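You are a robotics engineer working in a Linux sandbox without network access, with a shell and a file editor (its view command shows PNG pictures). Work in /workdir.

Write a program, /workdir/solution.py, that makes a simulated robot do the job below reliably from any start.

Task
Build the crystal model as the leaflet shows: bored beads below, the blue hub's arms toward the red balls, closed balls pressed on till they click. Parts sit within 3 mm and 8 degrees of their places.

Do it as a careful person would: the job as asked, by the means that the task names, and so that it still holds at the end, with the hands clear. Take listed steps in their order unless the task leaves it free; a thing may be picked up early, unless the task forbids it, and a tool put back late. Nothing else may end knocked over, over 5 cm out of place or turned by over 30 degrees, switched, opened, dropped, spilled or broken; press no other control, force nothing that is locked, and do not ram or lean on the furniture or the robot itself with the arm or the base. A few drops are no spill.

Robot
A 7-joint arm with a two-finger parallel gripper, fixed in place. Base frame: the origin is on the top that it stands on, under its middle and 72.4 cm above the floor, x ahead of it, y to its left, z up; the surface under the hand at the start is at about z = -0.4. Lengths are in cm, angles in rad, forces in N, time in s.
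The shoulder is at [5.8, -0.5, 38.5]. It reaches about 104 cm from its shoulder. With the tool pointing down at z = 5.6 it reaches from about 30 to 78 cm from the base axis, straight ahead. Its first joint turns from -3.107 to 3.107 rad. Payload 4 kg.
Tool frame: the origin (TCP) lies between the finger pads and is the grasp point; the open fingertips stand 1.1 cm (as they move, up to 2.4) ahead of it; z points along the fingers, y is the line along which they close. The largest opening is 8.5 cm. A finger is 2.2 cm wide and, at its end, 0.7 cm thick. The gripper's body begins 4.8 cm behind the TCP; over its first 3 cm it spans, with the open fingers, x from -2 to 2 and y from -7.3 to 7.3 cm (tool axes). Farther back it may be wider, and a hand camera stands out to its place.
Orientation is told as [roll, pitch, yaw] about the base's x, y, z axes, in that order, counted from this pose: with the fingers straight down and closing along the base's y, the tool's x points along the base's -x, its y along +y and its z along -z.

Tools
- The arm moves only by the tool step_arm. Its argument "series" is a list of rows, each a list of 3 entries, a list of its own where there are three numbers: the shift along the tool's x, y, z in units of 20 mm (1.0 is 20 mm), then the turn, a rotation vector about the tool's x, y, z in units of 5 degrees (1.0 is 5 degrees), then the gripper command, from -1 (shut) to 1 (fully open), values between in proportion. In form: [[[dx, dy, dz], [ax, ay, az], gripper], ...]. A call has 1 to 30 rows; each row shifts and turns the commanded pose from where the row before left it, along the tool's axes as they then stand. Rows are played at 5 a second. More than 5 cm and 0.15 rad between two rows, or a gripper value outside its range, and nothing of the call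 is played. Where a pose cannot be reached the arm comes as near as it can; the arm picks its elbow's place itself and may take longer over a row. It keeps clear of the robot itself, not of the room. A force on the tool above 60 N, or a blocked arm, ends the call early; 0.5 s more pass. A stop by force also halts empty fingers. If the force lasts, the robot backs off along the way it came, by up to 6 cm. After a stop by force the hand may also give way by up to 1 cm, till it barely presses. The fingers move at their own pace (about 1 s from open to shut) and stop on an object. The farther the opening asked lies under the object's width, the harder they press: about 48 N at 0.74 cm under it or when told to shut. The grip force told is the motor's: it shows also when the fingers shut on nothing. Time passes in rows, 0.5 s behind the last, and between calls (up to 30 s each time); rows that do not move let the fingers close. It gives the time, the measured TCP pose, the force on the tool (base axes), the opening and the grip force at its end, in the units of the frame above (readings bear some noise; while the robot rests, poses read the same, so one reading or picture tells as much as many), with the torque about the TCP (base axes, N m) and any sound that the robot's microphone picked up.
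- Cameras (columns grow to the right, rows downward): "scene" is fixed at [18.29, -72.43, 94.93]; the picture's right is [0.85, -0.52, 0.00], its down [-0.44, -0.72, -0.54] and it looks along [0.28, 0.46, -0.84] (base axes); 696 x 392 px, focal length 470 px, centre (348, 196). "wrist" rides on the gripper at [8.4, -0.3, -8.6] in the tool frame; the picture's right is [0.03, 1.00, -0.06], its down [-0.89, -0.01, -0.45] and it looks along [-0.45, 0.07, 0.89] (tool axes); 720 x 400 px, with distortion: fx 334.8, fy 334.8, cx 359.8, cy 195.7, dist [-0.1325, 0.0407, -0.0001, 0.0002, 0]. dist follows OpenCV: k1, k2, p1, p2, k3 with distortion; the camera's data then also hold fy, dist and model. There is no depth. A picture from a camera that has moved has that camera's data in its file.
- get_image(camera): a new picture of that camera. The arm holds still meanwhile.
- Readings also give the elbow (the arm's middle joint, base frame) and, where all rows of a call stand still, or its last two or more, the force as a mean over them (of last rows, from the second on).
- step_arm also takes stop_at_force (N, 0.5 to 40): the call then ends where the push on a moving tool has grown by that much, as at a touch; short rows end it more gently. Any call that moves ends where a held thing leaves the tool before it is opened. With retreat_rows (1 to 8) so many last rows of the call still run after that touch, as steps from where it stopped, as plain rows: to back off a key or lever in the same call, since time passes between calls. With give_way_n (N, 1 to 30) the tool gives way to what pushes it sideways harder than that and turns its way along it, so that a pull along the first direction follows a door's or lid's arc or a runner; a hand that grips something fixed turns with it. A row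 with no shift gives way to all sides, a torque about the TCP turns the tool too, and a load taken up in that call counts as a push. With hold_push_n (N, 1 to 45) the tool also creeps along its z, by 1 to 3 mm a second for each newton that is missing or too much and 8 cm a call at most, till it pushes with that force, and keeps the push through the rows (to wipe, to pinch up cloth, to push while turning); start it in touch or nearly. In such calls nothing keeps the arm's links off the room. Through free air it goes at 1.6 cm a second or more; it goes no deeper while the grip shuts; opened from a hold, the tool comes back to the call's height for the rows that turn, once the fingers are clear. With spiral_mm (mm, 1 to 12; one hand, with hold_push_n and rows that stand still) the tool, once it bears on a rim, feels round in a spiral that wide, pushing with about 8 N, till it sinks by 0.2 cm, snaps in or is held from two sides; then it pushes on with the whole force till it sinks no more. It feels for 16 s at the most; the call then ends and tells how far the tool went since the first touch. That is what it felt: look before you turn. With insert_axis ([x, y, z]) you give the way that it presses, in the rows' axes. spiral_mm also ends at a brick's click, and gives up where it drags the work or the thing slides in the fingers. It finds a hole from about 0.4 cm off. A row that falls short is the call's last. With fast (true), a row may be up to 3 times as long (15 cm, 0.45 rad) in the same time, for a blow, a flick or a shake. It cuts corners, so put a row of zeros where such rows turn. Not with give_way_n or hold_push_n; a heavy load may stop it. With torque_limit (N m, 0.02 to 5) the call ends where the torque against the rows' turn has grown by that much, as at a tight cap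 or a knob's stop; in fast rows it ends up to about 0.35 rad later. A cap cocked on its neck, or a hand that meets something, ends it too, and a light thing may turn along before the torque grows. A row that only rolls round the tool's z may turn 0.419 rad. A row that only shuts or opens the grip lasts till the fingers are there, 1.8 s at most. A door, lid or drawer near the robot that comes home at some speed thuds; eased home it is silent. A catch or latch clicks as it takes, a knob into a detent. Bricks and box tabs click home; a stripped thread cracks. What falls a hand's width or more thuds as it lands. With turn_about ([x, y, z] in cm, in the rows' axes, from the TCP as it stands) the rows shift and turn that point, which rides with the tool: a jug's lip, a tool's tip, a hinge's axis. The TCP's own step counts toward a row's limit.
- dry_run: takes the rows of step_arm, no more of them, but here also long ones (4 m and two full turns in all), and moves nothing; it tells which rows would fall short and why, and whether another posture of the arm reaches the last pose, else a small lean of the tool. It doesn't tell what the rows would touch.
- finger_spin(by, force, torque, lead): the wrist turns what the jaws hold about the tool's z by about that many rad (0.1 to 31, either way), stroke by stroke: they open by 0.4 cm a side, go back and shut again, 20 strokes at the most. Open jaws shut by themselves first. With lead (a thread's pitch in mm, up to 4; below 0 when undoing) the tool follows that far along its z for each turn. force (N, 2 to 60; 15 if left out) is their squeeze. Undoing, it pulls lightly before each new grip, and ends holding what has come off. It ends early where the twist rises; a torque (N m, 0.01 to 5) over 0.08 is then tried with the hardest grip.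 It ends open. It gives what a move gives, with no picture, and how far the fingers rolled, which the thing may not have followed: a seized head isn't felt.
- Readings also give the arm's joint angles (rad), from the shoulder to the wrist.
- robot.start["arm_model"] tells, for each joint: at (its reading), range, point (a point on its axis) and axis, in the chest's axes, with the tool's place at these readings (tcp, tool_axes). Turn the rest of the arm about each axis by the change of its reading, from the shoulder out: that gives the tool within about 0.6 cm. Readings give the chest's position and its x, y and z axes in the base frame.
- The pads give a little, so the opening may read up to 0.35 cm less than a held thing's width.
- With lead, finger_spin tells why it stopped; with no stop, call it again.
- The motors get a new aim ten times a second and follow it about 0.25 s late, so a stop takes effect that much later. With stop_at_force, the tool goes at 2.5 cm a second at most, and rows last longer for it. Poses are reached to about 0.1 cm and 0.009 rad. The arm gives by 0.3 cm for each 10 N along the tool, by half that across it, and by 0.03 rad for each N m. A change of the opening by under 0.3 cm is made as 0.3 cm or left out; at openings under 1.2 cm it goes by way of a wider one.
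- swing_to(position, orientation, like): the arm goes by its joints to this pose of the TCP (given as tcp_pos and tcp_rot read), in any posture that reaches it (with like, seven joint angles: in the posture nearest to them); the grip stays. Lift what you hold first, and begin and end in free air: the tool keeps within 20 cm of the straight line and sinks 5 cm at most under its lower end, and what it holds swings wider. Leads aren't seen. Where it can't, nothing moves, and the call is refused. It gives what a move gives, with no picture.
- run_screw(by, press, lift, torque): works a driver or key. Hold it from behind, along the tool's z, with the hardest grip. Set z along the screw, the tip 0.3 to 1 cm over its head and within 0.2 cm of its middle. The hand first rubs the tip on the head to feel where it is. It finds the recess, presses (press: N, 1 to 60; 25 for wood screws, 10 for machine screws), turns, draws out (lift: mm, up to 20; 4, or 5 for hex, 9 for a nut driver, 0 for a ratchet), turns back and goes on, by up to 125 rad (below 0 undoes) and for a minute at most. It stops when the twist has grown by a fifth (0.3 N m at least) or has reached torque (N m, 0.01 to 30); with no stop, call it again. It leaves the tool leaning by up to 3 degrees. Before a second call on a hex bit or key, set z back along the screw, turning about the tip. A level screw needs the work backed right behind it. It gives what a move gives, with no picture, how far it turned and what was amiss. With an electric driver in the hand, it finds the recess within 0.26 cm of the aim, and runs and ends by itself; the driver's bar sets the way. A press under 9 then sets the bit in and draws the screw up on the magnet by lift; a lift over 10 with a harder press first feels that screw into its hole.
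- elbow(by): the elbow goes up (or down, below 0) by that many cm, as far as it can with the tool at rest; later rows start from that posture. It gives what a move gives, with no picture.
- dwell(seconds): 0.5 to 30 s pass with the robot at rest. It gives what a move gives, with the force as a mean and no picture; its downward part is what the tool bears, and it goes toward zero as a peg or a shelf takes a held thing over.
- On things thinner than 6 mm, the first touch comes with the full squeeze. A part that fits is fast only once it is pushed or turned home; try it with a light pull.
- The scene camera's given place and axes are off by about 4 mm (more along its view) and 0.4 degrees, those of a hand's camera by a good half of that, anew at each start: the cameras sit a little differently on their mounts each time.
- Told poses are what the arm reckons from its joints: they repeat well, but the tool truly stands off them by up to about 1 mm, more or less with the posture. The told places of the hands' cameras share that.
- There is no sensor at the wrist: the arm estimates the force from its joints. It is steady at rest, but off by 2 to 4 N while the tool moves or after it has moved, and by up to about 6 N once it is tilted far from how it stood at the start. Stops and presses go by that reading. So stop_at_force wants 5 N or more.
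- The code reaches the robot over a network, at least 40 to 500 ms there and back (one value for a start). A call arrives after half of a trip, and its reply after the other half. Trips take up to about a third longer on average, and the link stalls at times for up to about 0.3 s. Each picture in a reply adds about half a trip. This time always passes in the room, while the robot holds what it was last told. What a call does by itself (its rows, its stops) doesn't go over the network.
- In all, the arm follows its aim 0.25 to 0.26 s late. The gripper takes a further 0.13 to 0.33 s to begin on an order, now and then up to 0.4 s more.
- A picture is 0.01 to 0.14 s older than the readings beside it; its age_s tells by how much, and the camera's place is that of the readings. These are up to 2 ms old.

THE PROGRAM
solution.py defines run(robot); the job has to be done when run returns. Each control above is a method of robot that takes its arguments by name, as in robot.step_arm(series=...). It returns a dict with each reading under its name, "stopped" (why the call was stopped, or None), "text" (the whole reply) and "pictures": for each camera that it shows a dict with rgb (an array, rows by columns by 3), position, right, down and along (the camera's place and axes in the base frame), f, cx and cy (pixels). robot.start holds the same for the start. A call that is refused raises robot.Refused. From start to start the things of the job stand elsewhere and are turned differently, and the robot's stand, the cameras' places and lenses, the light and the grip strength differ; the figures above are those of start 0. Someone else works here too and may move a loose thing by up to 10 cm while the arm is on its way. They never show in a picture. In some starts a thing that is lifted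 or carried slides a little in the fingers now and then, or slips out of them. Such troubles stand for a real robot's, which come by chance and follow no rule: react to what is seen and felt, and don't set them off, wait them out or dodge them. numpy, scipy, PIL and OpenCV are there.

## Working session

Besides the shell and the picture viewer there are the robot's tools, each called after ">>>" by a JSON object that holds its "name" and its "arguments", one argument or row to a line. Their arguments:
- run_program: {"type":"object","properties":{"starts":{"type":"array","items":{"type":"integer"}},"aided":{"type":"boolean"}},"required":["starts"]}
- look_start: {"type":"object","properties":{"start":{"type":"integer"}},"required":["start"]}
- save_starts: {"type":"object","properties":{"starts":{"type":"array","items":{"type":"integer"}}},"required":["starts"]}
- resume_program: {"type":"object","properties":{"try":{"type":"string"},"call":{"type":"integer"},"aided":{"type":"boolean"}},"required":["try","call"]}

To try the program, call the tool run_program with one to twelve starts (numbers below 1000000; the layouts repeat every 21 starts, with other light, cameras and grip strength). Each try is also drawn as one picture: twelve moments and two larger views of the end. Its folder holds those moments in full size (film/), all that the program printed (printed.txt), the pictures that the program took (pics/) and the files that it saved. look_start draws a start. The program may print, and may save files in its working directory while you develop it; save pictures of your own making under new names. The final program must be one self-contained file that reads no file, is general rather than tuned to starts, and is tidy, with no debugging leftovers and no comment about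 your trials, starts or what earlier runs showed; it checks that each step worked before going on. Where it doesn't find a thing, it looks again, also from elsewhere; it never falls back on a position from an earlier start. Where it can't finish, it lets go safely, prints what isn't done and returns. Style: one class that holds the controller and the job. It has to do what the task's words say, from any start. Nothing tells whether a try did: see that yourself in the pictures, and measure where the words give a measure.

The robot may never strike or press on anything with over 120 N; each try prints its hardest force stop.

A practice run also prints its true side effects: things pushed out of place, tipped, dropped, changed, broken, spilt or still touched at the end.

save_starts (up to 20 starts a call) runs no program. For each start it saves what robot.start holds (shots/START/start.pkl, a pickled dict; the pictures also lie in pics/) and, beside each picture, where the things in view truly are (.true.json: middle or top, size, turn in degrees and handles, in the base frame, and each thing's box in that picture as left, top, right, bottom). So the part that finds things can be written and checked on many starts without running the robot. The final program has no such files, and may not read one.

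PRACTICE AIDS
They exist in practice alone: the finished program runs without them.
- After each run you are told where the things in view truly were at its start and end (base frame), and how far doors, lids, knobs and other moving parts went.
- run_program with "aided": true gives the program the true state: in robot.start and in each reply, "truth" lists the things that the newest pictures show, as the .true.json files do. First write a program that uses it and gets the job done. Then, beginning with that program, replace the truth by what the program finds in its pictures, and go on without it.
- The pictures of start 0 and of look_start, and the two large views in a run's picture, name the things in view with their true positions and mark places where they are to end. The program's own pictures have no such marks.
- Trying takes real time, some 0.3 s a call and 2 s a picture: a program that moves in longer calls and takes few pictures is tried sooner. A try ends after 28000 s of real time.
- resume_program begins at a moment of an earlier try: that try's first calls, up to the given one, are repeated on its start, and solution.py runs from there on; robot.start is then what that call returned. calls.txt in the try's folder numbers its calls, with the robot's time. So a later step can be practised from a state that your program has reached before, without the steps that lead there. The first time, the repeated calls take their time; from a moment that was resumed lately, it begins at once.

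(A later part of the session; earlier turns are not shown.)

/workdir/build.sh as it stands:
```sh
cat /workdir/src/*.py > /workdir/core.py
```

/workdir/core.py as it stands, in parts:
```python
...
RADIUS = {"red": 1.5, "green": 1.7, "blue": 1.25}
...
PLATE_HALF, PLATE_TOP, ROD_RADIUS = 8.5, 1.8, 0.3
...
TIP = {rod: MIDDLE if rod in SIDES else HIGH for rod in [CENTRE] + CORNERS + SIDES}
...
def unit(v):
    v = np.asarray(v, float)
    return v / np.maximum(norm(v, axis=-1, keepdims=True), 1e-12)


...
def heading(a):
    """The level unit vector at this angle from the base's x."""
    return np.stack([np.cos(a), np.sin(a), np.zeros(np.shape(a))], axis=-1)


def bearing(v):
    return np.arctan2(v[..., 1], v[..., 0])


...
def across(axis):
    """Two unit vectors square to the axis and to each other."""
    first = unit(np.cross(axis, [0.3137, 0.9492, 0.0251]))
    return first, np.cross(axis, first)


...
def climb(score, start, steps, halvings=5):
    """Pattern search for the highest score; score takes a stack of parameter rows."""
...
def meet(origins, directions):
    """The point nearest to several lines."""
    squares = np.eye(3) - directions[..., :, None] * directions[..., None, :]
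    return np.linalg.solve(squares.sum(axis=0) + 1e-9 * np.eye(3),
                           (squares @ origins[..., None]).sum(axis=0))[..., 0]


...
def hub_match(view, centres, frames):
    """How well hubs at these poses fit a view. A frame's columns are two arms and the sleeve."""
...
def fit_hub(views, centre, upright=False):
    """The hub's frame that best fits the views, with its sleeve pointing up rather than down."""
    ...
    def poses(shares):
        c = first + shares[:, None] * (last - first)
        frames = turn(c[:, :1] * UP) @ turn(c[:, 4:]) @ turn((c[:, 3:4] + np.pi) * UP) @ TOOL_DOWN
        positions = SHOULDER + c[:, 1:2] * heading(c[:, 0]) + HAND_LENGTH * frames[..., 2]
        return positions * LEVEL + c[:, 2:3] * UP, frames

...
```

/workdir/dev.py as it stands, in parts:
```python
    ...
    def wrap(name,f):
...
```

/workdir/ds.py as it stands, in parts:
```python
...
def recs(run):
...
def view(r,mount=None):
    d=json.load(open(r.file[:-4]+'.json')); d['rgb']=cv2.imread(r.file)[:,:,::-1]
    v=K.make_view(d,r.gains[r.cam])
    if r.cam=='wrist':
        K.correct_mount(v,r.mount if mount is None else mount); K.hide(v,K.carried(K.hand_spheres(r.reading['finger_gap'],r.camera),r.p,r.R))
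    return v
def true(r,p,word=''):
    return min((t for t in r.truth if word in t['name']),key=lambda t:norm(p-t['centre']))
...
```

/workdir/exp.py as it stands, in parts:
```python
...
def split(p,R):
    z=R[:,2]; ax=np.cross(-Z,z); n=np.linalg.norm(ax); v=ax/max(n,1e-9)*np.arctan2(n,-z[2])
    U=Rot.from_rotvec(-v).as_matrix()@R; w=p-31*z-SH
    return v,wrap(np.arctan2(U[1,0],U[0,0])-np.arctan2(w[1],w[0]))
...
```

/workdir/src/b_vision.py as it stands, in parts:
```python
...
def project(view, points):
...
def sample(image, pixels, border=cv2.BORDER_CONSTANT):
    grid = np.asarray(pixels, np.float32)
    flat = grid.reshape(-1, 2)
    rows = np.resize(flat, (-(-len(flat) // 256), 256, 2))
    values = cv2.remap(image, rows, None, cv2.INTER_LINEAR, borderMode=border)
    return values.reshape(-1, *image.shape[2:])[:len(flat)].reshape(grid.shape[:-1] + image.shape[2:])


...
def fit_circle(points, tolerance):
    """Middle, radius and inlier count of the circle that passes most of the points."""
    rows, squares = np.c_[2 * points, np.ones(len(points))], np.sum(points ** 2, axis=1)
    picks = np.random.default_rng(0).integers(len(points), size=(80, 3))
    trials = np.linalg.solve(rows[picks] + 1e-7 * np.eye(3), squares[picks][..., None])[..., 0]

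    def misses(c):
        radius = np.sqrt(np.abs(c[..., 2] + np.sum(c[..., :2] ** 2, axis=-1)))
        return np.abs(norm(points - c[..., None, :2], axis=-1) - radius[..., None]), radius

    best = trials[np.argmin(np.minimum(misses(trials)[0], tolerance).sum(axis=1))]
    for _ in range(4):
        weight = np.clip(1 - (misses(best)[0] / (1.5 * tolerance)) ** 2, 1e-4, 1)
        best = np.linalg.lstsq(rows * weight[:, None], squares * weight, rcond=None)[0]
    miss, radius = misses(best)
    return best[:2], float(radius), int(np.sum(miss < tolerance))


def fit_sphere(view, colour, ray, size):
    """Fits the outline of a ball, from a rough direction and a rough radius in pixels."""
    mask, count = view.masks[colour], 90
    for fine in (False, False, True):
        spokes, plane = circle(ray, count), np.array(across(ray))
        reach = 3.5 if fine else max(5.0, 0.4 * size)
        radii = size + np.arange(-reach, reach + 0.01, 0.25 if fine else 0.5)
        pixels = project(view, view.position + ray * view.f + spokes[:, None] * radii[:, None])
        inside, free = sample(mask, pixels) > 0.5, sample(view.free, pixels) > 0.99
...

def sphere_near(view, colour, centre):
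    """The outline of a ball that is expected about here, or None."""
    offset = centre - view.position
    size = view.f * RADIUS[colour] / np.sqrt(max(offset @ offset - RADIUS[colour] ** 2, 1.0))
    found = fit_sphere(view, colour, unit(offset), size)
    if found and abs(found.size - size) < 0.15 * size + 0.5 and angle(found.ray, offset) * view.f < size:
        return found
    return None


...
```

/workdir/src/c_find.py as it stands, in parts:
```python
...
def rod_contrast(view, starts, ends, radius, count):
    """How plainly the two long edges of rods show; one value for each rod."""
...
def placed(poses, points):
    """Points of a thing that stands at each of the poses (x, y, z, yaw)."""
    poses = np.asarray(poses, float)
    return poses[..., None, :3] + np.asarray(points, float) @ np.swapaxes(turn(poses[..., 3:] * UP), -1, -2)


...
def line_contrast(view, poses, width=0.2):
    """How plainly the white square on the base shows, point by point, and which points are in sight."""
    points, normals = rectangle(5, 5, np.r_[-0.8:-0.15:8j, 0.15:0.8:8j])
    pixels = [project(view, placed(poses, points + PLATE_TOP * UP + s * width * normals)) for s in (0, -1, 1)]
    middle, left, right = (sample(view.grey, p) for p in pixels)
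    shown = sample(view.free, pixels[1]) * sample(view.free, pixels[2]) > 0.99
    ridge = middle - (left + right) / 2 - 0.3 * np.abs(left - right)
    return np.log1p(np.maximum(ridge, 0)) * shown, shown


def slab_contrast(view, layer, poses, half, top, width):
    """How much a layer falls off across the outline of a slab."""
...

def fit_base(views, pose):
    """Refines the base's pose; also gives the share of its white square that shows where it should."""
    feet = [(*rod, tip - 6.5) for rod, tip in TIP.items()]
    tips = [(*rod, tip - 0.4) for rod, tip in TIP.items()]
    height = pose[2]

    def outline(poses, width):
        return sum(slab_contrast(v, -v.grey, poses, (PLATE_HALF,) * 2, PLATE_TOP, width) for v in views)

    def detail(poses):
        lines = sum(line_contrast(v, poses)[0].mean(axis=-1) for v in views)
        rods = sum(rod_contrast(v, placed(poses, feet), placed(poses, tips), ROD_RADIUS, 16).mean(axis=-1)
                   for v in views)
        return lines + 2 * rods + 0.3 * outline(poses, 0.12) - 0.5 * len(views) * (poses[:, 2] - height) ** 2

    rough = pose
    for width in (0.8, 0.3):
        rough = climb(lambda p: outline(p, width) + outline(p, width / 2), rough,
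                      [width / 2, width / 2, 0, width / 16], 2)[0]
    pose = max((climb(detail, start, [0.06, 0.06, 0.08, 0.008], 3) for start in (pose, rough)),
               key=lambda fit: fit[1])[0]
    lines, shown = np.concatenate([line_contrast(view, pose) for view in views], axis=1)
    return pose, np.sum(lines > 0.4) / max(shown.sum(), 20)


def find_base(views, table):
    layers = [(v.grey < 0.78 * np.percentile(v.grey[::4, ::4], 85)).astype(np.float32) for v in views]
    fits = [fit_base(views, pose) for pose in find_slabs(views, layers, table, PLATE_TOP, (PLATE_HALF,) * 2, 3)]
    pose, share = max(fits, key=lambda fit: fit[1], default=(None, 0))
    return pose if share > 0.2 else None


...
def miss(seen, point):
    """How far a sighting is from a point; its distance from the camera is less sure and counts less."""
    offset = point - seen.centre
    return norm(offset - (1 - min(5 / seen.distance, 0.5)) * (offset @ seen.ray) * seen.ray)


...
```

View /workdir/v/m.png

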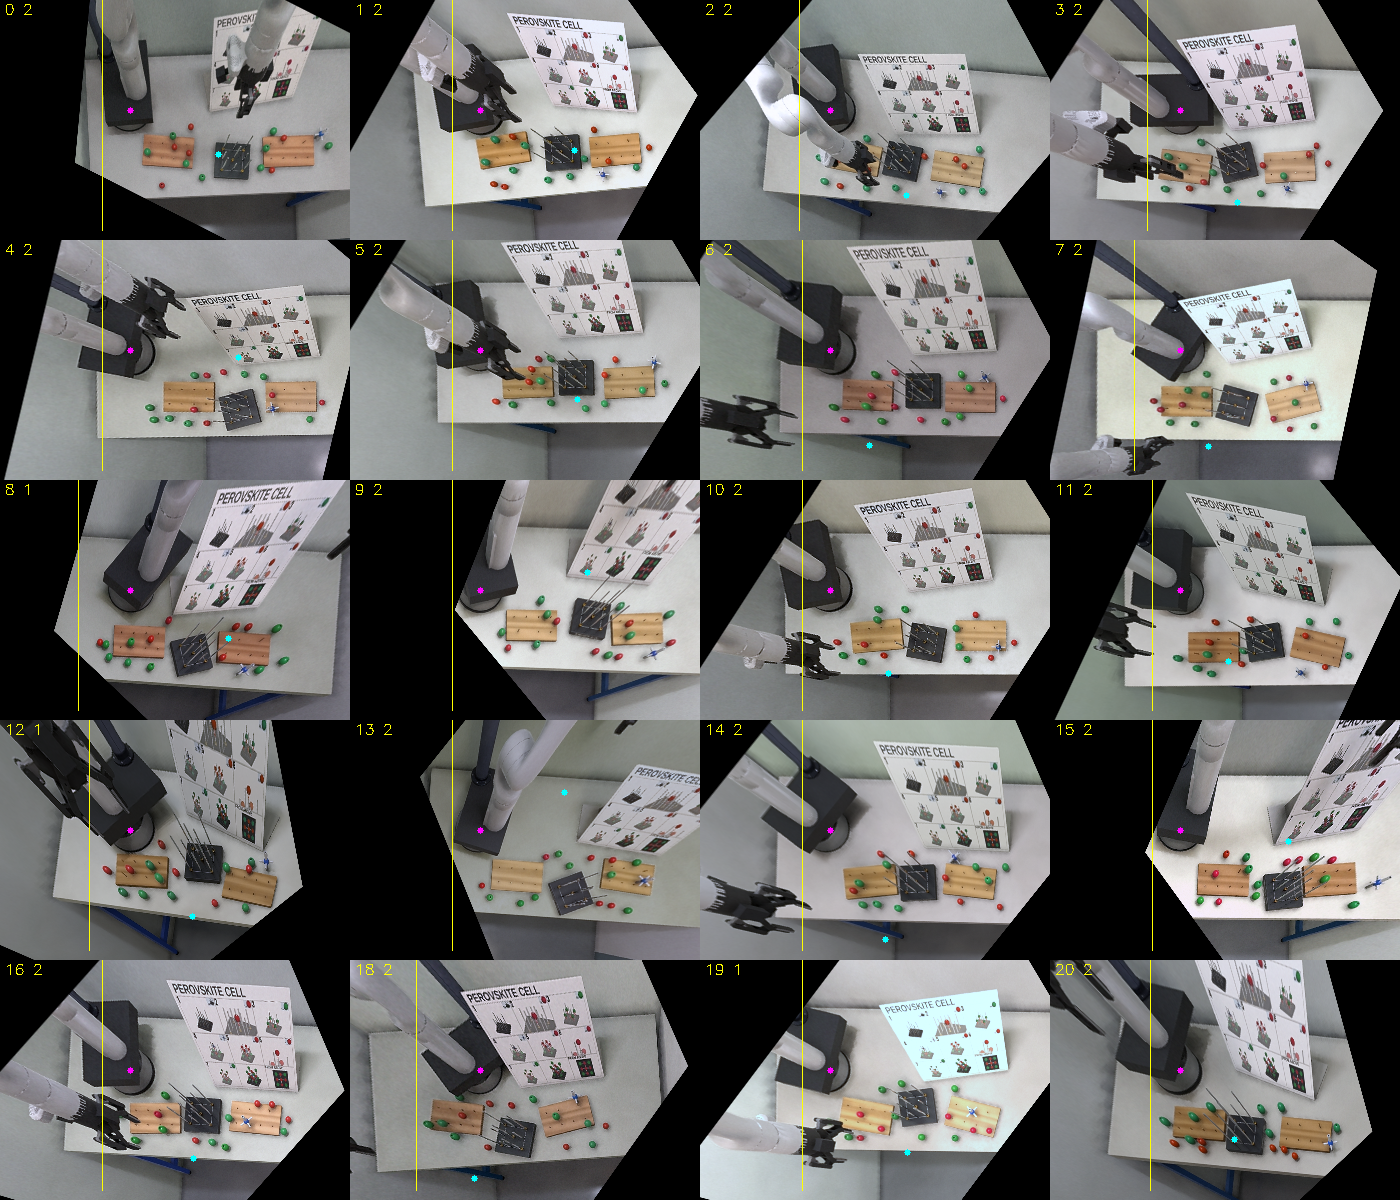

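```bash
cd /workdir && python - <<'E'
p='src/b_vision.py'; s=open(p).read()
a=s.index('def fit_sphere'); b=s.index('def sphere_near')
s=s[:a]+'''def mask_circle(view, colour, pixels, radii, spokes, size):
    """The circle on which the spokes leave the colour's mask."""
    inside = sample(view.masks[colour], pixels) > 0.5
    leaves = inside[:, :-1] & ~inside[:, 1:] & (sample(view.free, pixels[:, 1:]) > 0.99)
    edges, valid = radii[::-1][np.argmax(leaves[:, ::-1], axis=1)], leaves.any(axis=1)
    return fit_circle((spokes * edges[:, None])[valid], 0.9 + 0.02 * size)


def colour_slopes(view, pixels):
    colours = cv2.GaussianBlur(sample(view.rgb, pixels) ** 2.2, (9, 1), 2.0)
    return norm(np.gradient(colours, axis=1), axis=2)


def contrast_circle(view, colour, pixels, radii, spokes, size):
    """The nearby circle of highest contrast; the sheen on a ball's rim hides its colour there."""
    colours, inside = sample(view.rgb, pixels), sample(view.masks[colour], pixels)
    contrast = np.log1p(norm(np.roll(colours, 4, axis=1) - np.roll(colours, -4, axis=1), axis=2) / 15)
    contrast *= np.roll(sample(view.free, pixels) * (1 - 0.7 * inside), -8, axis=1)
    contrast *= inside[:, radii < 0.85 * size].max(axis=1, keepdims=True)
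    steps = np.linspace(-1, 1, 13) * 0.16 * size
    trials = np.array(list(product(steps, steps, steps[3:] + size)))
    along = trials[:, :2] @ spokes.T
    edges = along + np.sqrt(trials[:, 2:] ** 2 - np.sum(trials[:, :2] ** 2, axis=1, keepdims=True) + along ** 2)
    cells = np.clip(np.round((edges - radii[0]) / (radii[1] - radii[0])).astype(int), 4, len(radii) - 9)
    best = trials[np.argmax(contrast[np.arange(len(spokes)), cells].sum(axis=1))]
    return best[:2], best[2], len(spokes)


def edge_circle(view, colour, pixels, radii, spokes, size):
    """The circle through the steepest point of each spoke, to a fraction of a pixel."""
    inside, free = sample(view.masks[colour], pixels) > 0.5, sample(view.free, pixels) > 0.99
    light = cv2.GaussianBlur(sample(view.rgb, pixels) ** 2.2, (9, 1), 2.0)
    slope = norm(np.gradient(light, axis=1), axis=2) * (np.abs(radii - size) < 2.3)
    peak = np.maximum(slope - 0.7 * slope.max(axis=1, keepdims=True), 0) + 1e-9
    valid = (inside[:, (radii > 0.75 * size - 2) & (radii < size)].any(axis=1)
             & ~inside[:, np.searchsorted(radii, size + 3.5)] & free[:, np.abs(radii - size) < 2.3].all(axis=1))
    return fit_circle((spokes * (peak @ radii / peak.sum(axis=1))[:, None])[valid], 0.45)


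def fit_sphere(view, colour, ray, size):
    """Fits the outline of a ball, from a rough direction and a rough radius in pixels."""
    spokes = heading(np.arange(90) * 2 * np.pi / 90)[:, :2]
    for stage in (mask_circle, mask_circle, contrast_circle, edge_circle, edge_circle):
        if stage is contrast_circle and (size < 14 or colour == "blue"):
            continue
        plane, reach = np.array(across(ray)), max(5.0, 0.45 * size)
        radii = size + np.arange(-reach, reach, 0.25)
        pixels = project(view, view.position + ray * view.f + (spokes @ plane)[:, None] * radii[:, None])
        middle, size, hits = stage(view, colour, pixels, radii, spokes, size)
        if hits < 12 or not 3 < size < 150 or norm(middle) > 2 * size:
            return None
        ray = unit(ray * view.f + middle @ plane)
    distance = RADIUS[colour] * np.hypot(view.f, size) / (size - view.swell)
    return Record(view=view, colour=colour, ray=ray, size=size, rim=hits / len(spokes),
                  distance=distance, centre=view.position + ray * distance)


'''+s[b:]
a=s.index('def colour_slopes'); b=s.index('def contrast_circle'); s=s[:a]+s[b:]
s=s.replace('''most of the points."""
''','''most of the points."""
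    if len(points) < 16:
        return np.zeros(2), 0.0, 0
''')
open(p,'w').write(s)
E
cat > t3.py <<'E'
from ds import *
import sys,time
for run in sorted(glob.glob('data/010_*')):
    E={}; t0=time.time()
    for r in recs(run):
        if r.cam!='wrist' or r.base is None: continue
        if r.held and r.stack[-1] in('thread','put_down'):
            v=view(r); col=r.held[0]; t=true(r,r.p+r.R@[0,0,1.5],col); c=np.array(t['centre']); c[2]-=.05*('ball' in t['name']); key='held '+col
        elif r.stack[-1]=='pick':
            v=view(r); t=true(r,r.p+r.R@[0,0,7.5]); col=t['name'].split()[0]; c=np.array(t['centre']); c[2]-=.05*('ball' in t['name']); key='pick '+col
        else: continue
        s=K.sphere_near(v,col,c+[.1,.1,0])
        E.setdefault(key,[]).append([9,9,0] if s is None else [(s.centre-c)@s.ray,norm(np.cross(s.centre-c,s.ray)),s.rim])
    print(run,'%.1f'%(time.time()-t0))
    for k,e in sorted(E.items()):
        e=np.array(e); print('  ',k,len(e),'depth',np.percentile(e[:,0],[0,50,100]),'lat',np.percentile(e[:,1],[50,100]),'rim',np.percentile(e[:,2],[0,50]))
E
sh build.sh; python t3.py
```

```text
data/010_start0 0.2
   held green 3 depth [-0.09 -0.01 -0.  ] lat [0.05 0.11] rim [0.56 0.56]
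   held red 1 depth [-0.04 -0.04 -0.04] lat [0.03 0.03] rim [0.57 0.57]
   pick green 3 depth [0.31 0.39 0.4 ] lat [0.07 0.11] rim [0.84 0.86]
   pick red 1 depth [0.27 0.27 0.27] lat [0.09 0.09] rim [0.86 0.86]
data/010_start1 0.9
   held blue 1 depth [2.04 2.04 2.04] lat [0.18 0.18] rim [0.31 0.31]
   held green 10 depth [-0.1  -0.03  0.05] lat [0.04 0.09] rim [0.4  0.56]
   held red 9 depth [-0.06 -0.03  0.09] lat [0.07 0.12] rim [0.34 0.57]
   pick blue 1 depth [0.49 0.49 0.49] lat [0.07 0.07] rim [0.56 0.56]
   pick green 10 depth [0.02 0.36 0.44] lat [0.05 0.1 ] rim [0.7  0.81]
   pick red 6 depth [0.15 0.3  0.39] lat [0.08 0.13] rim [0.66 0.98]
data/010_start12 0.7
   held blue 1 depth [0.22 0.22 0.22] lat [0.1 0.1] rim [0.43 0.43]
   held green 8 depth [-0.1  -0.04  0.02] lat [0.09 0.13] rim [0.43 0.54]
   held red 7 depth [-0.1  -0.04  0.  ] lat [0.11 0.14] rim [0.37 0.56]
   pick blue 1 depth [0.26 0.26 0.26] lat [0.06 0.06] rim [0.64 0.64]
   pick green 8 depth [-0.1   0.37  0.49] lat [0.07 0.15] rim [0.6  0.86]
   pick red 6 depth [-0.17  0.13  0.42] lat [0.12 0.15] rim [0.67 0.75]
data/010_start13 1.1
   held blue 1 depth [9. 9. 9.] lat [9. 9.] rim [0. 0.]
   held green 8 depth [-0.05  0.03  0.08] lat [0.08 0.14] rim [0.43 0.59]
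   held red 18 depth [-0.1  -0.01  0.06] lat [0.13 0.19] rim [0.42 0.51]
   pick blue 1 depth [0.28 0.28 0.28] lat [0.07 0.07] rim [0.51 0.51]
   pick green 9 depth [0.11 0.43 0.47] lat [0.05 0.12] rim [0.69 0.77]
   pick red 7 depth [0.04 0.23 0.47] lat [0.08 0.16] rim [0.62 0.78]
data/010_start14 0.9
   held blue 2 depth [0.95 0.97 0.99] lat [0.15 0.17] rim [0.23 0.26]
   held green 9 depth [-0.09 -0.03  0.04] lat [0.08 0.12] rim [0.41 0.52]
   held red 8 depth [-0.06  0.01  0.14] lat [0.1  0.16] rim [0.4  0.53]
   pick blue 2 depth [0.16 0.3  0.45] lat [0.12 0.16] rim [0.51 0.54]
   pick green 9 depth [0.13 0.49 0.64] lat [0.1  0.14] rim [0.78 0.94]
   pick red 8 depth [-0.04  0.14  0.36] lat [0.14 0.17] rim [0.83 0.91]
data/010_start18 0.9
   held blue 1 depth [-0.05 -0.05 -0.05] lat [0.06 0.06] rim [0.3 0.3]
   held green 9 depth [-0.14 -0.05  0.06] lat [0.08 0.12] rim [0.48 0.59]
   held red 8 depth [-0.12 -0.07 -0.03] lat [0.09 0.17] rim [0.43 0.59]
   pick blue 1 depth [0.18 0.18 0.18] lat [0.09 0.09] rim [0.54 0.54]
   pick green 10 depth [-0.1   0.07  0.46] lat [0.1  0.13] rim [0.61 0.7 ]
   pick red 7 depth [0.04 0.13 0.46] lat [0.09 0.13] rim [0.68 0.77]
data/010_start2 0.8
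   held blue 1 depth [9. 9. 9.] lat [9. 9.] rim [0. 0.]
   held green 4 depth [0.02 0.03 0.1 ] lat [0.05 0.08] rim [0.48 0.55]
   held red 16 depth [-0.22 -0.02  0.31] lat [0.07 0.1 ] rim [0.3  0.46]
   pick blue 1 depth [0.24 0.24 0.24] lat [0.15 0.15] rim [0.52 0.52]
   pick green 4 depth [0.34 0.45 0.72] lat [0.05 0.1 ] rim [0.74 0.79]
   pick red 6 depth [-0.22  0.13  0.31] lat [0.09 0.11] rim [0.66 0.88]
data/010_start8 1.1
   held blue 1 depth [-0.05 -0.05 -0.05] lat [0.1 0.1] rim [0.31 0.31]
   held green 14 depth [-0.04 -0.    0.17] lat [0.04 0.08] rim [0.44 0.55]
   held red 8 depth [-0.06  0.03  0.07] lat [0.03 0.07] rim [0.46 0.58]
   pick blue 1 depth [0.17 0.17 0.17] lat [0.09 0.09] rim [0.57 0.57]
   pick green 14 depth [0.02 0.39 0.57] lat [0.06 0.1 ] rim [0.64 0.83]
   pick red 6 depth [-0.01  0.25  0.39] lat [0.07 0.08] rim [0.77 0.79]
```

```bash
cd /workdir && python - <<'E'
p='src/c_find.py'; s=open(p).read()
a=s.index('def fit_base'); b=s.index('def find_base')
s=s[:a]+'''def fit_base(views, pose, built=()):
    """Refines the base's pose; also gives the share of its marks that show where they should."""
    feet = [(*rod, tip - 6.5) for rod, tip in TIP.items()]
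    tips = [(*rod, tip - 0.4) for rod, tip in TIP.items()]
    balls = [(sphere_near(view, colour, placed(pose, [(*rod, z)])[0]), (*rod, z))
             for view in views for colour, rod, z in built if colour != "blue"]
    balls, height = [(seen, place) for seen, place in balls if seen and seen.rim > 0.45], pose[2]

    def outline(poses, width):
        return sum(slab_contrast(v, -v.grey, poses, (PLATE_HALF,) * 2, PLATE_TOP, width) for v in views)

    def ball_misses(poses):
        return [norm(np.cross(placed(poses, [place])[..., 0, :] - seen.centre, seen.ray), axis=-1)
                for seen, place in balls]

    def detail(poses):
        lines = sum(line_contrast(v, poses)[0].mean(axis=-1) for v in views)
        rods = sum(rod_contrast(v, placed(poses, feet), placed(poses, tips), ROD_RADIUS, 16).mean(axis=-1)
                   for v in views)
        return (lines + 2 * rods + 0.3 * outline(poses, 0.12) - 0.5 * len(views) * (poses[:, 2] - height) ** 2
                - 0.08 * sum(np.log1p((m / 0.08) ** 2) for m in ball_misses(poses)))

    rough = pose
    for width in (0.8, 0.3):
        rough = climb(lambda p: outline(p, width) + outline(p, width / 2), rough,
                      [width / 2, width / 2, 0, width / 16], 2)[0]
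    pose = max((climb(detail, start, [0.06, 0.06, 0.08, 0.008], 3) for start in (pose, rough)),
               key=lambda fit: fit[1])[0]
    lines, shown = np.concatenate([line_contrast(view, pose) for view in views], axis=1)
    hits = np.sum(lines > 0.4) + 8 * sum(m < 0.15 for m in ball_misses(pose))
    return pose, hits / max(shown.sum() + 8 * len(balls), 20)


'''+s[b:]
s=s.replace('''    shown = sample(view.free, pixels[1]) * sample(view.free, pixels[2]) > 0.99
    ridge''','''    shown = sample(view.free, pixels[1]) * sample(view.free, pixels[2]) > 0.99
    shown &= sample(view.masks["red"], pixels[0]) + sample(view.masks["green"], pixels[0]) < 0.5
    ridge''')
s=s.replace("min(5 / seen.distance, 0.5)","min(3 / seen.distance, 0.5)")
open(p,'w').write(s)
E
cat > t4.py <<'E'
from ds import *
import sys,time
A=[]; H={}
for run in sorted(glob.glob('data/010_*')):
    E=[]; t0=time.time(); k=-1
    for r in recs(run):
        if r.held and r.stack[-1]=='thread' and k!=len(r.built):
            k=len(r.built); v=view(r); b=true(r,r.p,'base'); row=[]
            for built in ((),r.built):
                p,sh=K.fit_base([v],r.base+[.1,-.1,0,.01],built)
                # error of the point at the rod tips, square to the line of sight
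                e=p[:3]-b['centre']+[0,0,7.2]; row+=[*e,np.degrees(K.wrap(p[3]-np.radians(b['yaw']),np.pi/2)),sh]
            E.append(row)
            for col,rod,z in r.built:
                c=K.placed(p,[(*rod,z)])[0]; s=K.sphere_near(v,col,c)
                if s and s.rim>.5 and s.ray[2]>-.9:
                    q=K.meet(np.array([c,v.position]),np.array([K.UP,s.ray])); H.setdefault((col,z),[]).append(q[2]-c[2])
    E=np.array(E); print(run[5:],'%.1f'%(time.time()-t0),'mean',E.mean(0),'sd',E.std(0),'minshare',E[:,[4,9]].min(0))
for k,h in H.items(): print(k,len(h),np.percentile(h,[25,50,75]))
E
sh build.sh; python t4.py
```

```text
010_start0 0.8 mean [-0.02 -0.05  0.01  0.01  0.91 -0.03 -0.04 -0.01  0.02  0.92] sd [0.06 0.01 0.04 0.09 0.06 0.05 0.02 0.04 0.07 0.04] minshare [0.81 0.85]
010_start1 3.6 mean [-0.01 -0.03  0.03 -0.01  0.82 -0.01 -0.02  0.    0.01  0.89] sd [0.02 0.04 0.05 0.14 0.14 0.02 0.04 0.03 0.1  0.07] minshare [0.44 0.74]
010_start12 3.8 mean [ 0.01  0.    0.02  0.34  0.78  0.03  0.01 -0.02  0.33  0.86] sd [0.04 0.03 0.05 0.51 0.13 0.03 0.03 0.03 0.38 0.1 ] minshare [0.49 0.62]
010_start13 3.7 mean [-0.01 -0.04 -0.07 -0.4   0.86 -0.01 -0.04 -0.09 -0.36  0.92] sd [0.02 0.02 0.05 0.14 0.11 0.02 0.02 0.02 0.1  0.06] minshare [0.67 0.78]
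010_start14 3.5 mean [ 0.03  0.06  0.02 -0.01  0.86  0.04  0.05  0.02  0.03  0.92] sd [0.04 0.03 0.06 0.23 0.12 0.03 0.03 0.05 0.1  0.07] minshare [0.54 0.7 ]
010_start18 3.6 mean [ 0.03 -0.    0.03  0.03  0.86  0.03 -0.01 -0.02 -0.01  0.91] sd [0.03 0.03 0.03 0.11 0.12 0.04 0.04 0.04 0.1  0.07] minshare [0.65 0.79]
010_start2 2.1 mean [ 0.03 -0.01  0.04  0.15  0.75  0.03 -0.02  0.01  0.22  0.82] sd [0.02 0.04 0.06 0.21 0.16 0.02 0.03 0.03 0.13 0.11] minshare [0.49 0.61]
010_start8 3.7 mean [-0.09  0.02  0.02 -0.    0.8  -0.08  0.02 -0.02  0.04  0.88] sd [0.03 0.04 0.03 0.14 0.17 0.03 0.03 0.04 0.13 0.1 ] minshare [0.49 0.63]
('red', 4.4) 33 [-0.08 -0.03  0.01]
('green', 4.4) 64 [-0.11 -0.06 -0.01]
('red', 9.4) 55 [-0.05 -0.03 -0.02]
('green', 14.4) 17 [-0.03 -0.02 -0.01]
('blue', 9.4) 11 [-0.16 -0.13 -0.11]
('red', 14.4) 7 [-0.05 -0.02 -0.02]
```

```bash
cd /workdir && cat > t5.py <<'E'
from ds import *
for run in sorted(glob.glob('data/010_*')):
    out=[]
    for r in recs(run):
        if r.cam!='wrist' or r.base is None: continue
        held=r.held and r.held[0]=='blue'
        if held or (6<=len(r.built)<=10 and r.stack[-1] in('add','thread')):
            try: t=true(r,r.p,'hub')
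            except ValueError: continue
            v=view(r); c=r.p+r.R@r.held[1] if held else K.placed(r.base,[(0,0,9.3)])[0]
            F=K.fit_hub([v],c,True); e=K.wrap(np.degrees(K.bearing(F[:,0]))-t['yaw'],90)
            if held: print(run,r.stack[-1],'held: centre err',c-t['centre'],'tilt',t['tilt'],'yaw err %.1f'%e,'assumed %.1f'%K.wrap(np.degrees(K.bearing(r.R@r.held[2][:,0]))-t['yaw'],90),'to fingers %.1f'%K.wrap(np.degrees(K.bearing(r.R[:,1]))-t['yaw'],90),'match %.2f'%K.hub_match(v,c,F[None])[0],r.reading['finger_gap'])
            else: out.append('%.0f/%.0f(%.1f)'%(e,t['yaw'],K.hub_match(v,c,F[None])[0]))
    print('   ',*out)
E
python t5.py; for s in 1 2 8 12 13 14 18; do echo == $s; grep -E "^ *(PUT|!!|PRINT|END|> restage|> search|> inspect)|thud|DRY.*short|leant" runs/010_start$s/log.txt | uniq | cut -c1-230; done
```

```text
   
data/010_start1 thread held: centre err [-0.01  0.04 -0.02] tilt 0 yaw err -1.5 assumed -1.1 to fingers -37.2 match 2.40 1.2
    -0/-97(4.3) 0/-97(3.6) -0/-97(3.6) -0/-97(3.6) 0/-97(3.3) -0/-97(3.7) 0/-85(3.7) 1/-85(4.2) -1/-85(1.5) -0/-85(4.1) -1/-85(3.3) 0/-85(3.4) 0/-85(4.3)
data/010_start12 thread held: centre err [ 0.05  0.01 -0.04] tilt 0 yaw err -0.5 assumed 1.5 to fingers -7.4 match 2.71 1.25
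    0/-47(4.0) 2/-47(3.5) -0/-47(4.0) 0/-47(4.0) 0/-48(4.1) 0/-48(3.4) 0/-48(4.1) -0/-48(3.6) -2/-48(1.7) 0/-53(4.2) 0/-53(4.1)
data/010_start13 thread held: centre err [ 0.03 -0.08  0.03] tilt 0 yaw err 0.0 assumed -1.1 to fingers 25.6 match 2.14 1.16
    0/42(4.2) 1/42(3.2) 0/42(0.8) 2/42(0.8) 0/42(1.0) 0/42(0.9) 1/42(0.8) 2/42(0.9) 1/42(3.3) 1/42(3.2) 1/42(3.2) -0/38(3.3) 0/38(3.5) 0/38(3.8) 0/38(3.9) 1/38(2.3) -1/29(3.2) -0/29(4.3) -1/29(3.5) -0/29(3.9) -0/29(3.9)
data/010_start14 put_down held: centre err [ 0.11 -0.01 -0.  ] tilt 1 yaw err -31.5 assumed 4.1 to fingers -41.0 match 0.49 1.24
data/010_start14 thread held: centre err [0.05 0.04 0.01] tilt 0 yaw err -0.0 assumed -0.1 to fingers -26.8 match 2.30 1.15
    -0/41(4.3) 0/41(3.0) -0/41(1.0) -2/41(3.4) -0/41(3.7) -0/41(3.3) -0/41(4.1) -0/41(4.3) -0/41(2.6) -0/41(3.3) -0/41(4.2)
data/010_start18 thread held: centre err [-0.03 -0.01  0.01] tilt 0 yaw err -1.5 assumed 3.0 to fingers -24.2 match 2.16 1.15
    -1/39(3.6) 0/39(3.2) -0/41(2.9) -0/41(3.7) -0/41(4.1) 0/41(4.0) 0/41(4.3) 0/42(4.0) 0/42(4.4) 2/42(3.7) -0/42(3.6)
data/010_start2 thread held: centre err [ 0.   -0.09  0.05] tilt 0 yaw err 0.0 assumed -4.7 to fingers 40.4 match 1.80 1.26
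    0/75(3.6) -0/75(4.0) -2/75(1.0) -2/75(0.9) 2/75(1.0) 2/75(1.0) -2/75(0.9) 2/75(0.9) 0/75(2.9) -0/78(3.0) -0/78(3.4) -1/78(3.3) -0/78(3.3) -2/78(2.5) -0/73(3.1) -0/73(1.8) 0/74(2.8)
data/010_start8 thread held: centre err [-0.1   0.01  0.03] tilt 0 yaw err 0.0 assumed 3.1 to fingers 21.0 match 2.54 1.16
    0/139(3.9) -1/139(3.1) 0/140(3.8) 0/140(4.0) -1/140(3.3) -1/140(3.4) 0/140(3.7) 0/140(2.9) 0/140(3.8) -0/140(3.8) 0/143(3.0) 0/143(3.6)
== 1
   PRINT not seated red (0, 5) 9.4
   PRINT not seated red (-5, 0) 9.4
     > inspect <red [ 31.89 -45.45   0.29] n1 hole None d0 f1> 0.60 3
   PRINT not seated red (0, -5) 9.4
     > inspect <red [ 43.65 -29.93   2.58] n1 hole None d0 f1> 0.60 3
     > restage <red [ 43.64 -29.92   2.6 ] n2 hole None d0 f1>
       !! no grasp reaches a red part
     !! no grasp reaches a red part
   !! no grasp reaches a red part
 PRINT trouble: no grasp reaches a red part
   PRINT not seated red (0, 0) 14.4
     > restage <green [ 47.15 -33.42   0.8 ] n10 hole 81 d0 f1>
         #421 DRY 21 {'would fall short': 'row 13 (row 13: joint 6 at its end (1 is at the shoulder); short by 0.6 cm and 0.017 rad; another posture of the arm reaches the last pose)'} would fall short: row 13 (row 13: joint 6 at 
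       PUT <green [ 15.41 -39.99   0.69] n1 hole 118 d0 f0> TRUE green ball err [-0.09  0.21 -0.11] yaw -168.0 tilt 64
     > inspect <green [ 15.41 -39.99   0.69] n1 hole 118 d0 f1> 0.60 3
     > restage <green [ 15.49 -40.31   0.8 ] n2 hole 118 d0 f1>
       PUT <green [ 24.79 -39.75   0.57] n1 hole None d0 f0> TRUE green ball err [-0.21  0.35 -0.23] yaw 178.0 tilt 0
     > inspect <green [ 24.79 -39.75   0.57] n1 hole None d0 f1> 0.60 3
 END built 15 cpu 42
== 2
     !! the part does not go on its rod
   !! the part does not go on its rod
 PRINT trouble: the part does not go on its rod
 PUT <red [ 22.64 -42.45   0.3 ] n1 hole 56 d1 f0> TRUE red ball err [-0.06  0.25 -0.5 ] yaw -164.0 tilt 124
   PRINT not seated red (5, 0) 9.4
     > inspect <red [ 36.25 -30.77   2.11] n1 hole None d0 f1> 0.60 3
     > restage <red [ 36.21 -30.91   2.83] n2 hole None d0 f1>
       !! no grasp reaches a red part
     !! no grasp reaches a red part
   !! no grasp reaches a red part
 PRINT trouble: no grasp reaches a red part
   PRINT not seated red (0, -5) 9.4
     > inspect <red [ 37.53 -34.06   2.89] n1 hole None d0 f1> 0.60 3
     > restage <red [ 37.52 -34.05   2.88] n2 hole None d0 f1>
       !! no grasp reaches a red part
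     !! no grasp reaches a red part
   !! no grasp reaches a red part
 PRINT trouble: no grasp reaches a red part
     > restage <red [ 36.23 -30.92   2.86] n5 hole None d0 f2>
       !! no grasp reaches a red part
     !! no grasp reaches a red part
   !! no grasp reaches a red part
 PRINT trouble: no grasp reaches a red part
     > restage <red [ 37.52 -34.05   2.88] n2 hole None d0 f2>
       !! no grasp reaches a red part
     !! no grasp reaches a red part
   !! no grasp reaches a red part
 PRINT trouble: no grasp reaches a red part
     > restage <red [ 36.23 -30.92   2.86] n5 hole None d0 f3>
       !! no grasp reaches a red part
     !! no grasp reaches a red part
   !! no grasp reaches a red part
 PRINT trouble: no grasp reaches a red part
     > restage <red [ 37.52 -34.05   2.88] n2 hole None d0 f3>
       !! no grasp reaches a red part
     !! no grasp reaches a red part
   !! no grasp reaches a red part
 PRINT trouble: no grasp reaches a red part
     > restage <red [ 36.23 -30.92   2.86] n5 hole None d0 f4>
       !! no grasp reaches a red part
     !! no grasp reaches a red part
   !! no grasp reaches a red part
 PRINT trouble: no grasp reaches a red part
 END built 10 cpu 173
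== 8
     > restage <green [  8.54 -30.14   1.47] n7 hole 72 d0 f1>
       PUT <green [ 37.51 -20.12   1.35] n1 hole 53 d0 f0> TRUE green bead err [ 0.01 -0.02 -0.05] yaw -7.0 tilt 54
     > inspect <green [ 37.51 -20.12   1.35] n1 hole 53 d0 f1> 0.60 3
     > restage <green [ 37.54 -20.15   1.58] n2 hole 54 d0 f1>
       PUT <green [42.88 10.27  0.98] n1 hole 73 d0 f0> TRUE green bead err [-0.12 -0.03 -0.42] yaw 92.0 tilt 108
     > inspect <green [42.88 10.27  0.98] n1 hole 73 d0 f1> 0.60 3
     > restage <green [42.95 10.28  1.3 ] n2 hole 72 d0 f1>
       PUT <green [42.39  9.91  1.43] n1 hole 128 d0 f0> TRUE green bead err [-0.11 -0.09  0.03] yaw 133.0 tilt 54
     > inspect <green [42.39  9.91  1.43] n1 hole 128 d0 f1> 0.60 3
     > restage <green [42.5   9.97  1.49] n2 hole 128 d0 f1>
       PUT <green [42.54  9.98  1.39] n1 hole 2 d0 f0> TRUE green bead err [-0.06 -0.02 -0.01] yaw 141.0 tilt 0
     > inspect <green [42.54  9.98  1.39] n1 hole 2 d0 f1> 0.60 3
     > inspect <blue [72.01 -3.39 -0.47] n1 hole None d0 f1> 0.60 3
       !! a part is not where it was
     !! a part is not where it was
   !! a part is not where it was
 PRINT trouble: a part is not where it was
     > inspect <blue [67.07  1.19  3.41] n1 hole None d0 f1> 0.60 3
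     > restage <green [79.61 18.98  1.47] n6 hole 34 d0 f1>
       PUT <green [60.13 -2.54  1.28] n1 hole 124 d0 f0> TRUE green ball err [-0.27  0.06 -0.22] yaw 9.0 tilt 58
     > inspect <green [60.13 -2.54  1.28] n1 hole 124 d0 f1> 0.60 3
     > restage <green [60.4  -2.68  1.43] n2 hole 124 d0 f1>
       PUT <green [59.86 -2.28  1.26] n1 hole None d0 f0> TRUE green ball err [-0.34  0.42 -0.24] yaw -27.0 tilt 0
     > inspect <green [59.86 -2.28  1.26] n1 hole None d0 f1> 0.60 3
 END built 15 cpu 25
== 12
   #44 t65 1 [39.08, 14.08, 14.64] [0.002, -0.414, 3.117] F [0.5, 0.2, -0.1] g 3.81 0.1 q   {'heard': 'thud'}
     > inspect <red [ 18.88 -13.29   2.9 ] n2 hole None d0 f1> 0.60 3
     > inspect <red [ 15.13 -14.65  -2.42] n1 hole None d0 f1> 0.60 3
     > restage <red [ 15.13 -14.65  -2.42] n1 hole None d0 f1>
       !! no grasp reaches a red part
     !! no grasp reaches a red part
   !! no grasp reaches a red part
 PRINT trouble: no grasp reaches a red part
 END built 15 cpu 25
== 13
       !! a part is not where it was
     !! a part is not where it was
   !! a part is not where it was
 PRINT trouble: a part is not where it was
     > inspect <green [42.27 -5.63  0.97] n1 hole 2 d0 f1> 0.60 3
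     !! the part does not go on its rod
   !! the part does not go on its rod
 PRINT trouble: the part does not go on its rod
 PUT <red [50.11  0.    1.1 ] n1 hole None d1 f0> TRUE red ball err [ 0.11 -0.1  -0.1 ] yaw -164.0 tilt 71
     > inspect <red [50.09  0.01  1.12] n6 hole None d1 f1> 1.20 4
   PRINT not seated red (0, 0) 14.4
 END built 15 cpu 15
== 14
       !! a part is not where it was
     !! a part is not where it was
   !! a part is not where it was
 PRINT trouble: a part is not where it was
     > inspect <green [33.44 -4.16  2.53] n1 hole 1 d0 f1> 0.60 3
     > restage <blue [60.15 27.58  2.09] n5 hole None d0 f1>
       PUT <blue [70.13  4.91  3.14] n1 hole None d0 f0> TRUE blue hub err [ 0.13  0.11 -0.26] yaw 31.0 tilt 0
     > inspect <blue [70.13  4.91  3.14] n1 hole None d0 f1> 0.60 3
     > restage <red [ 32.43 -15.11   2.33] n3 hole None d0 f1>
       !! no grasp reaches a red part
     !! no grasp reaches a red part
   !! no grasp reaches a red part
 PRINT trouble: no grasp reaches a red part
     > restage <red [ 32.37 -15.2    2.27] n3 hole None d0 f1>
       !! no grasp reaches a red part
     !! no grasp reaches a red part
   !! no grasp reaches a red part
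 PRINT trouble: no grasp reaches a red part
     > restage <red [91.72 22.31  1.16] n7 hole None d0 f1>
       PUT <red [69.99  5.05  0.97] n1 hole None d0 f0> TRUE red ball err [ 0.09  0.05 -0.33] yaw -84.0 tilt 0
     > inspect <red [69.99  5.05  0.97] n1 hole None d0 f1> 0.60 3
   #339 t482 4 [53.78, 7.74, 19.66] [-0.002, 0.009, -2.356] F [0.4, -0.9, -2.5] g 3.84 0.1 q   {'heard': 'thud'}
   PRINT not seated red (0, 0) 14.4
     > inspect <green [37.33  4.57  2.55] n2 hole None d0 f1> 0.60 3
     > restage <green [82.   39.38  1.35] n6 hole None d0 f1>
       PUT <green [ 50.01 -10.01   1.21] n1 hole None d0 f0> TRUE green ball err [ 0.11 -0.01 -0.29] yaw -151.0 tilt 0
     > inspect <green [ 50.01 -10.01   1.21] n1 hole None d0 f1> 0.60 3
 END built 15 cpu 29
== 18
       !! a part is not where it was
     !! a part is not where it was
   !! a part is not where it was
 PRINT trouble: a part is not where it was
     > inspect <green [46.33 22.1   2.25] n1 hole 1 d0 f1> 0.60 3
       !! a part is not where it was
     !! a part is not where it was
   !! a part is not where it was
 PRINT trouble: a part is not where it was
     > inspect <green [48.32 24.64  2.22] n1 hole 1 d0 f1> 0.60 3
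     > restage <red [17.51 -5.07  1.13] n10 hole None d0 f1>
       PUT <blue [ 48.97 -11.18  -0.44] n1 hole None d0 f0> TRUE blue hub err [10.47 -6.28 -9.54] yaw 41.0 tilt 0
     > inspect <red [52.55  7.47  0.84] n1 hole None d0 f1> 0.60 3
   #318 t407 1 [42.82, -8.6, 9.69] [0.005, -0.288, 3.037] F [1.9, 0.7, 0.1] g 3.84 0.0 q   {'heard': 'thud'}
   #319 t408 5 [42.83, -8.65, 20.22] [0.005, -0.286, 3.037] F [1.5, 0.8, -0.2] g 3.84 0.0 q [-0.7  0.8 -0.8  1.7  0.6  1.2 -0.4]  {'heard': 'thud'}
   PRINT not seated red (0, -5) 9.4
     > restage <green [  6.11 -14.92   1.38] n9 hole None d0 f1>
       PUT <green [52.61  7.44  1.2 ] n1 hole None d0 f0> TRUE green ball err [-0.19 -0.06 -0.2 ] yaw -164.0 tilt 0
     > inspect <green [52.61  7.44  1.2 ] n1 hole None d0 f1> 0.60 3
 END built 15 cpu 21
```

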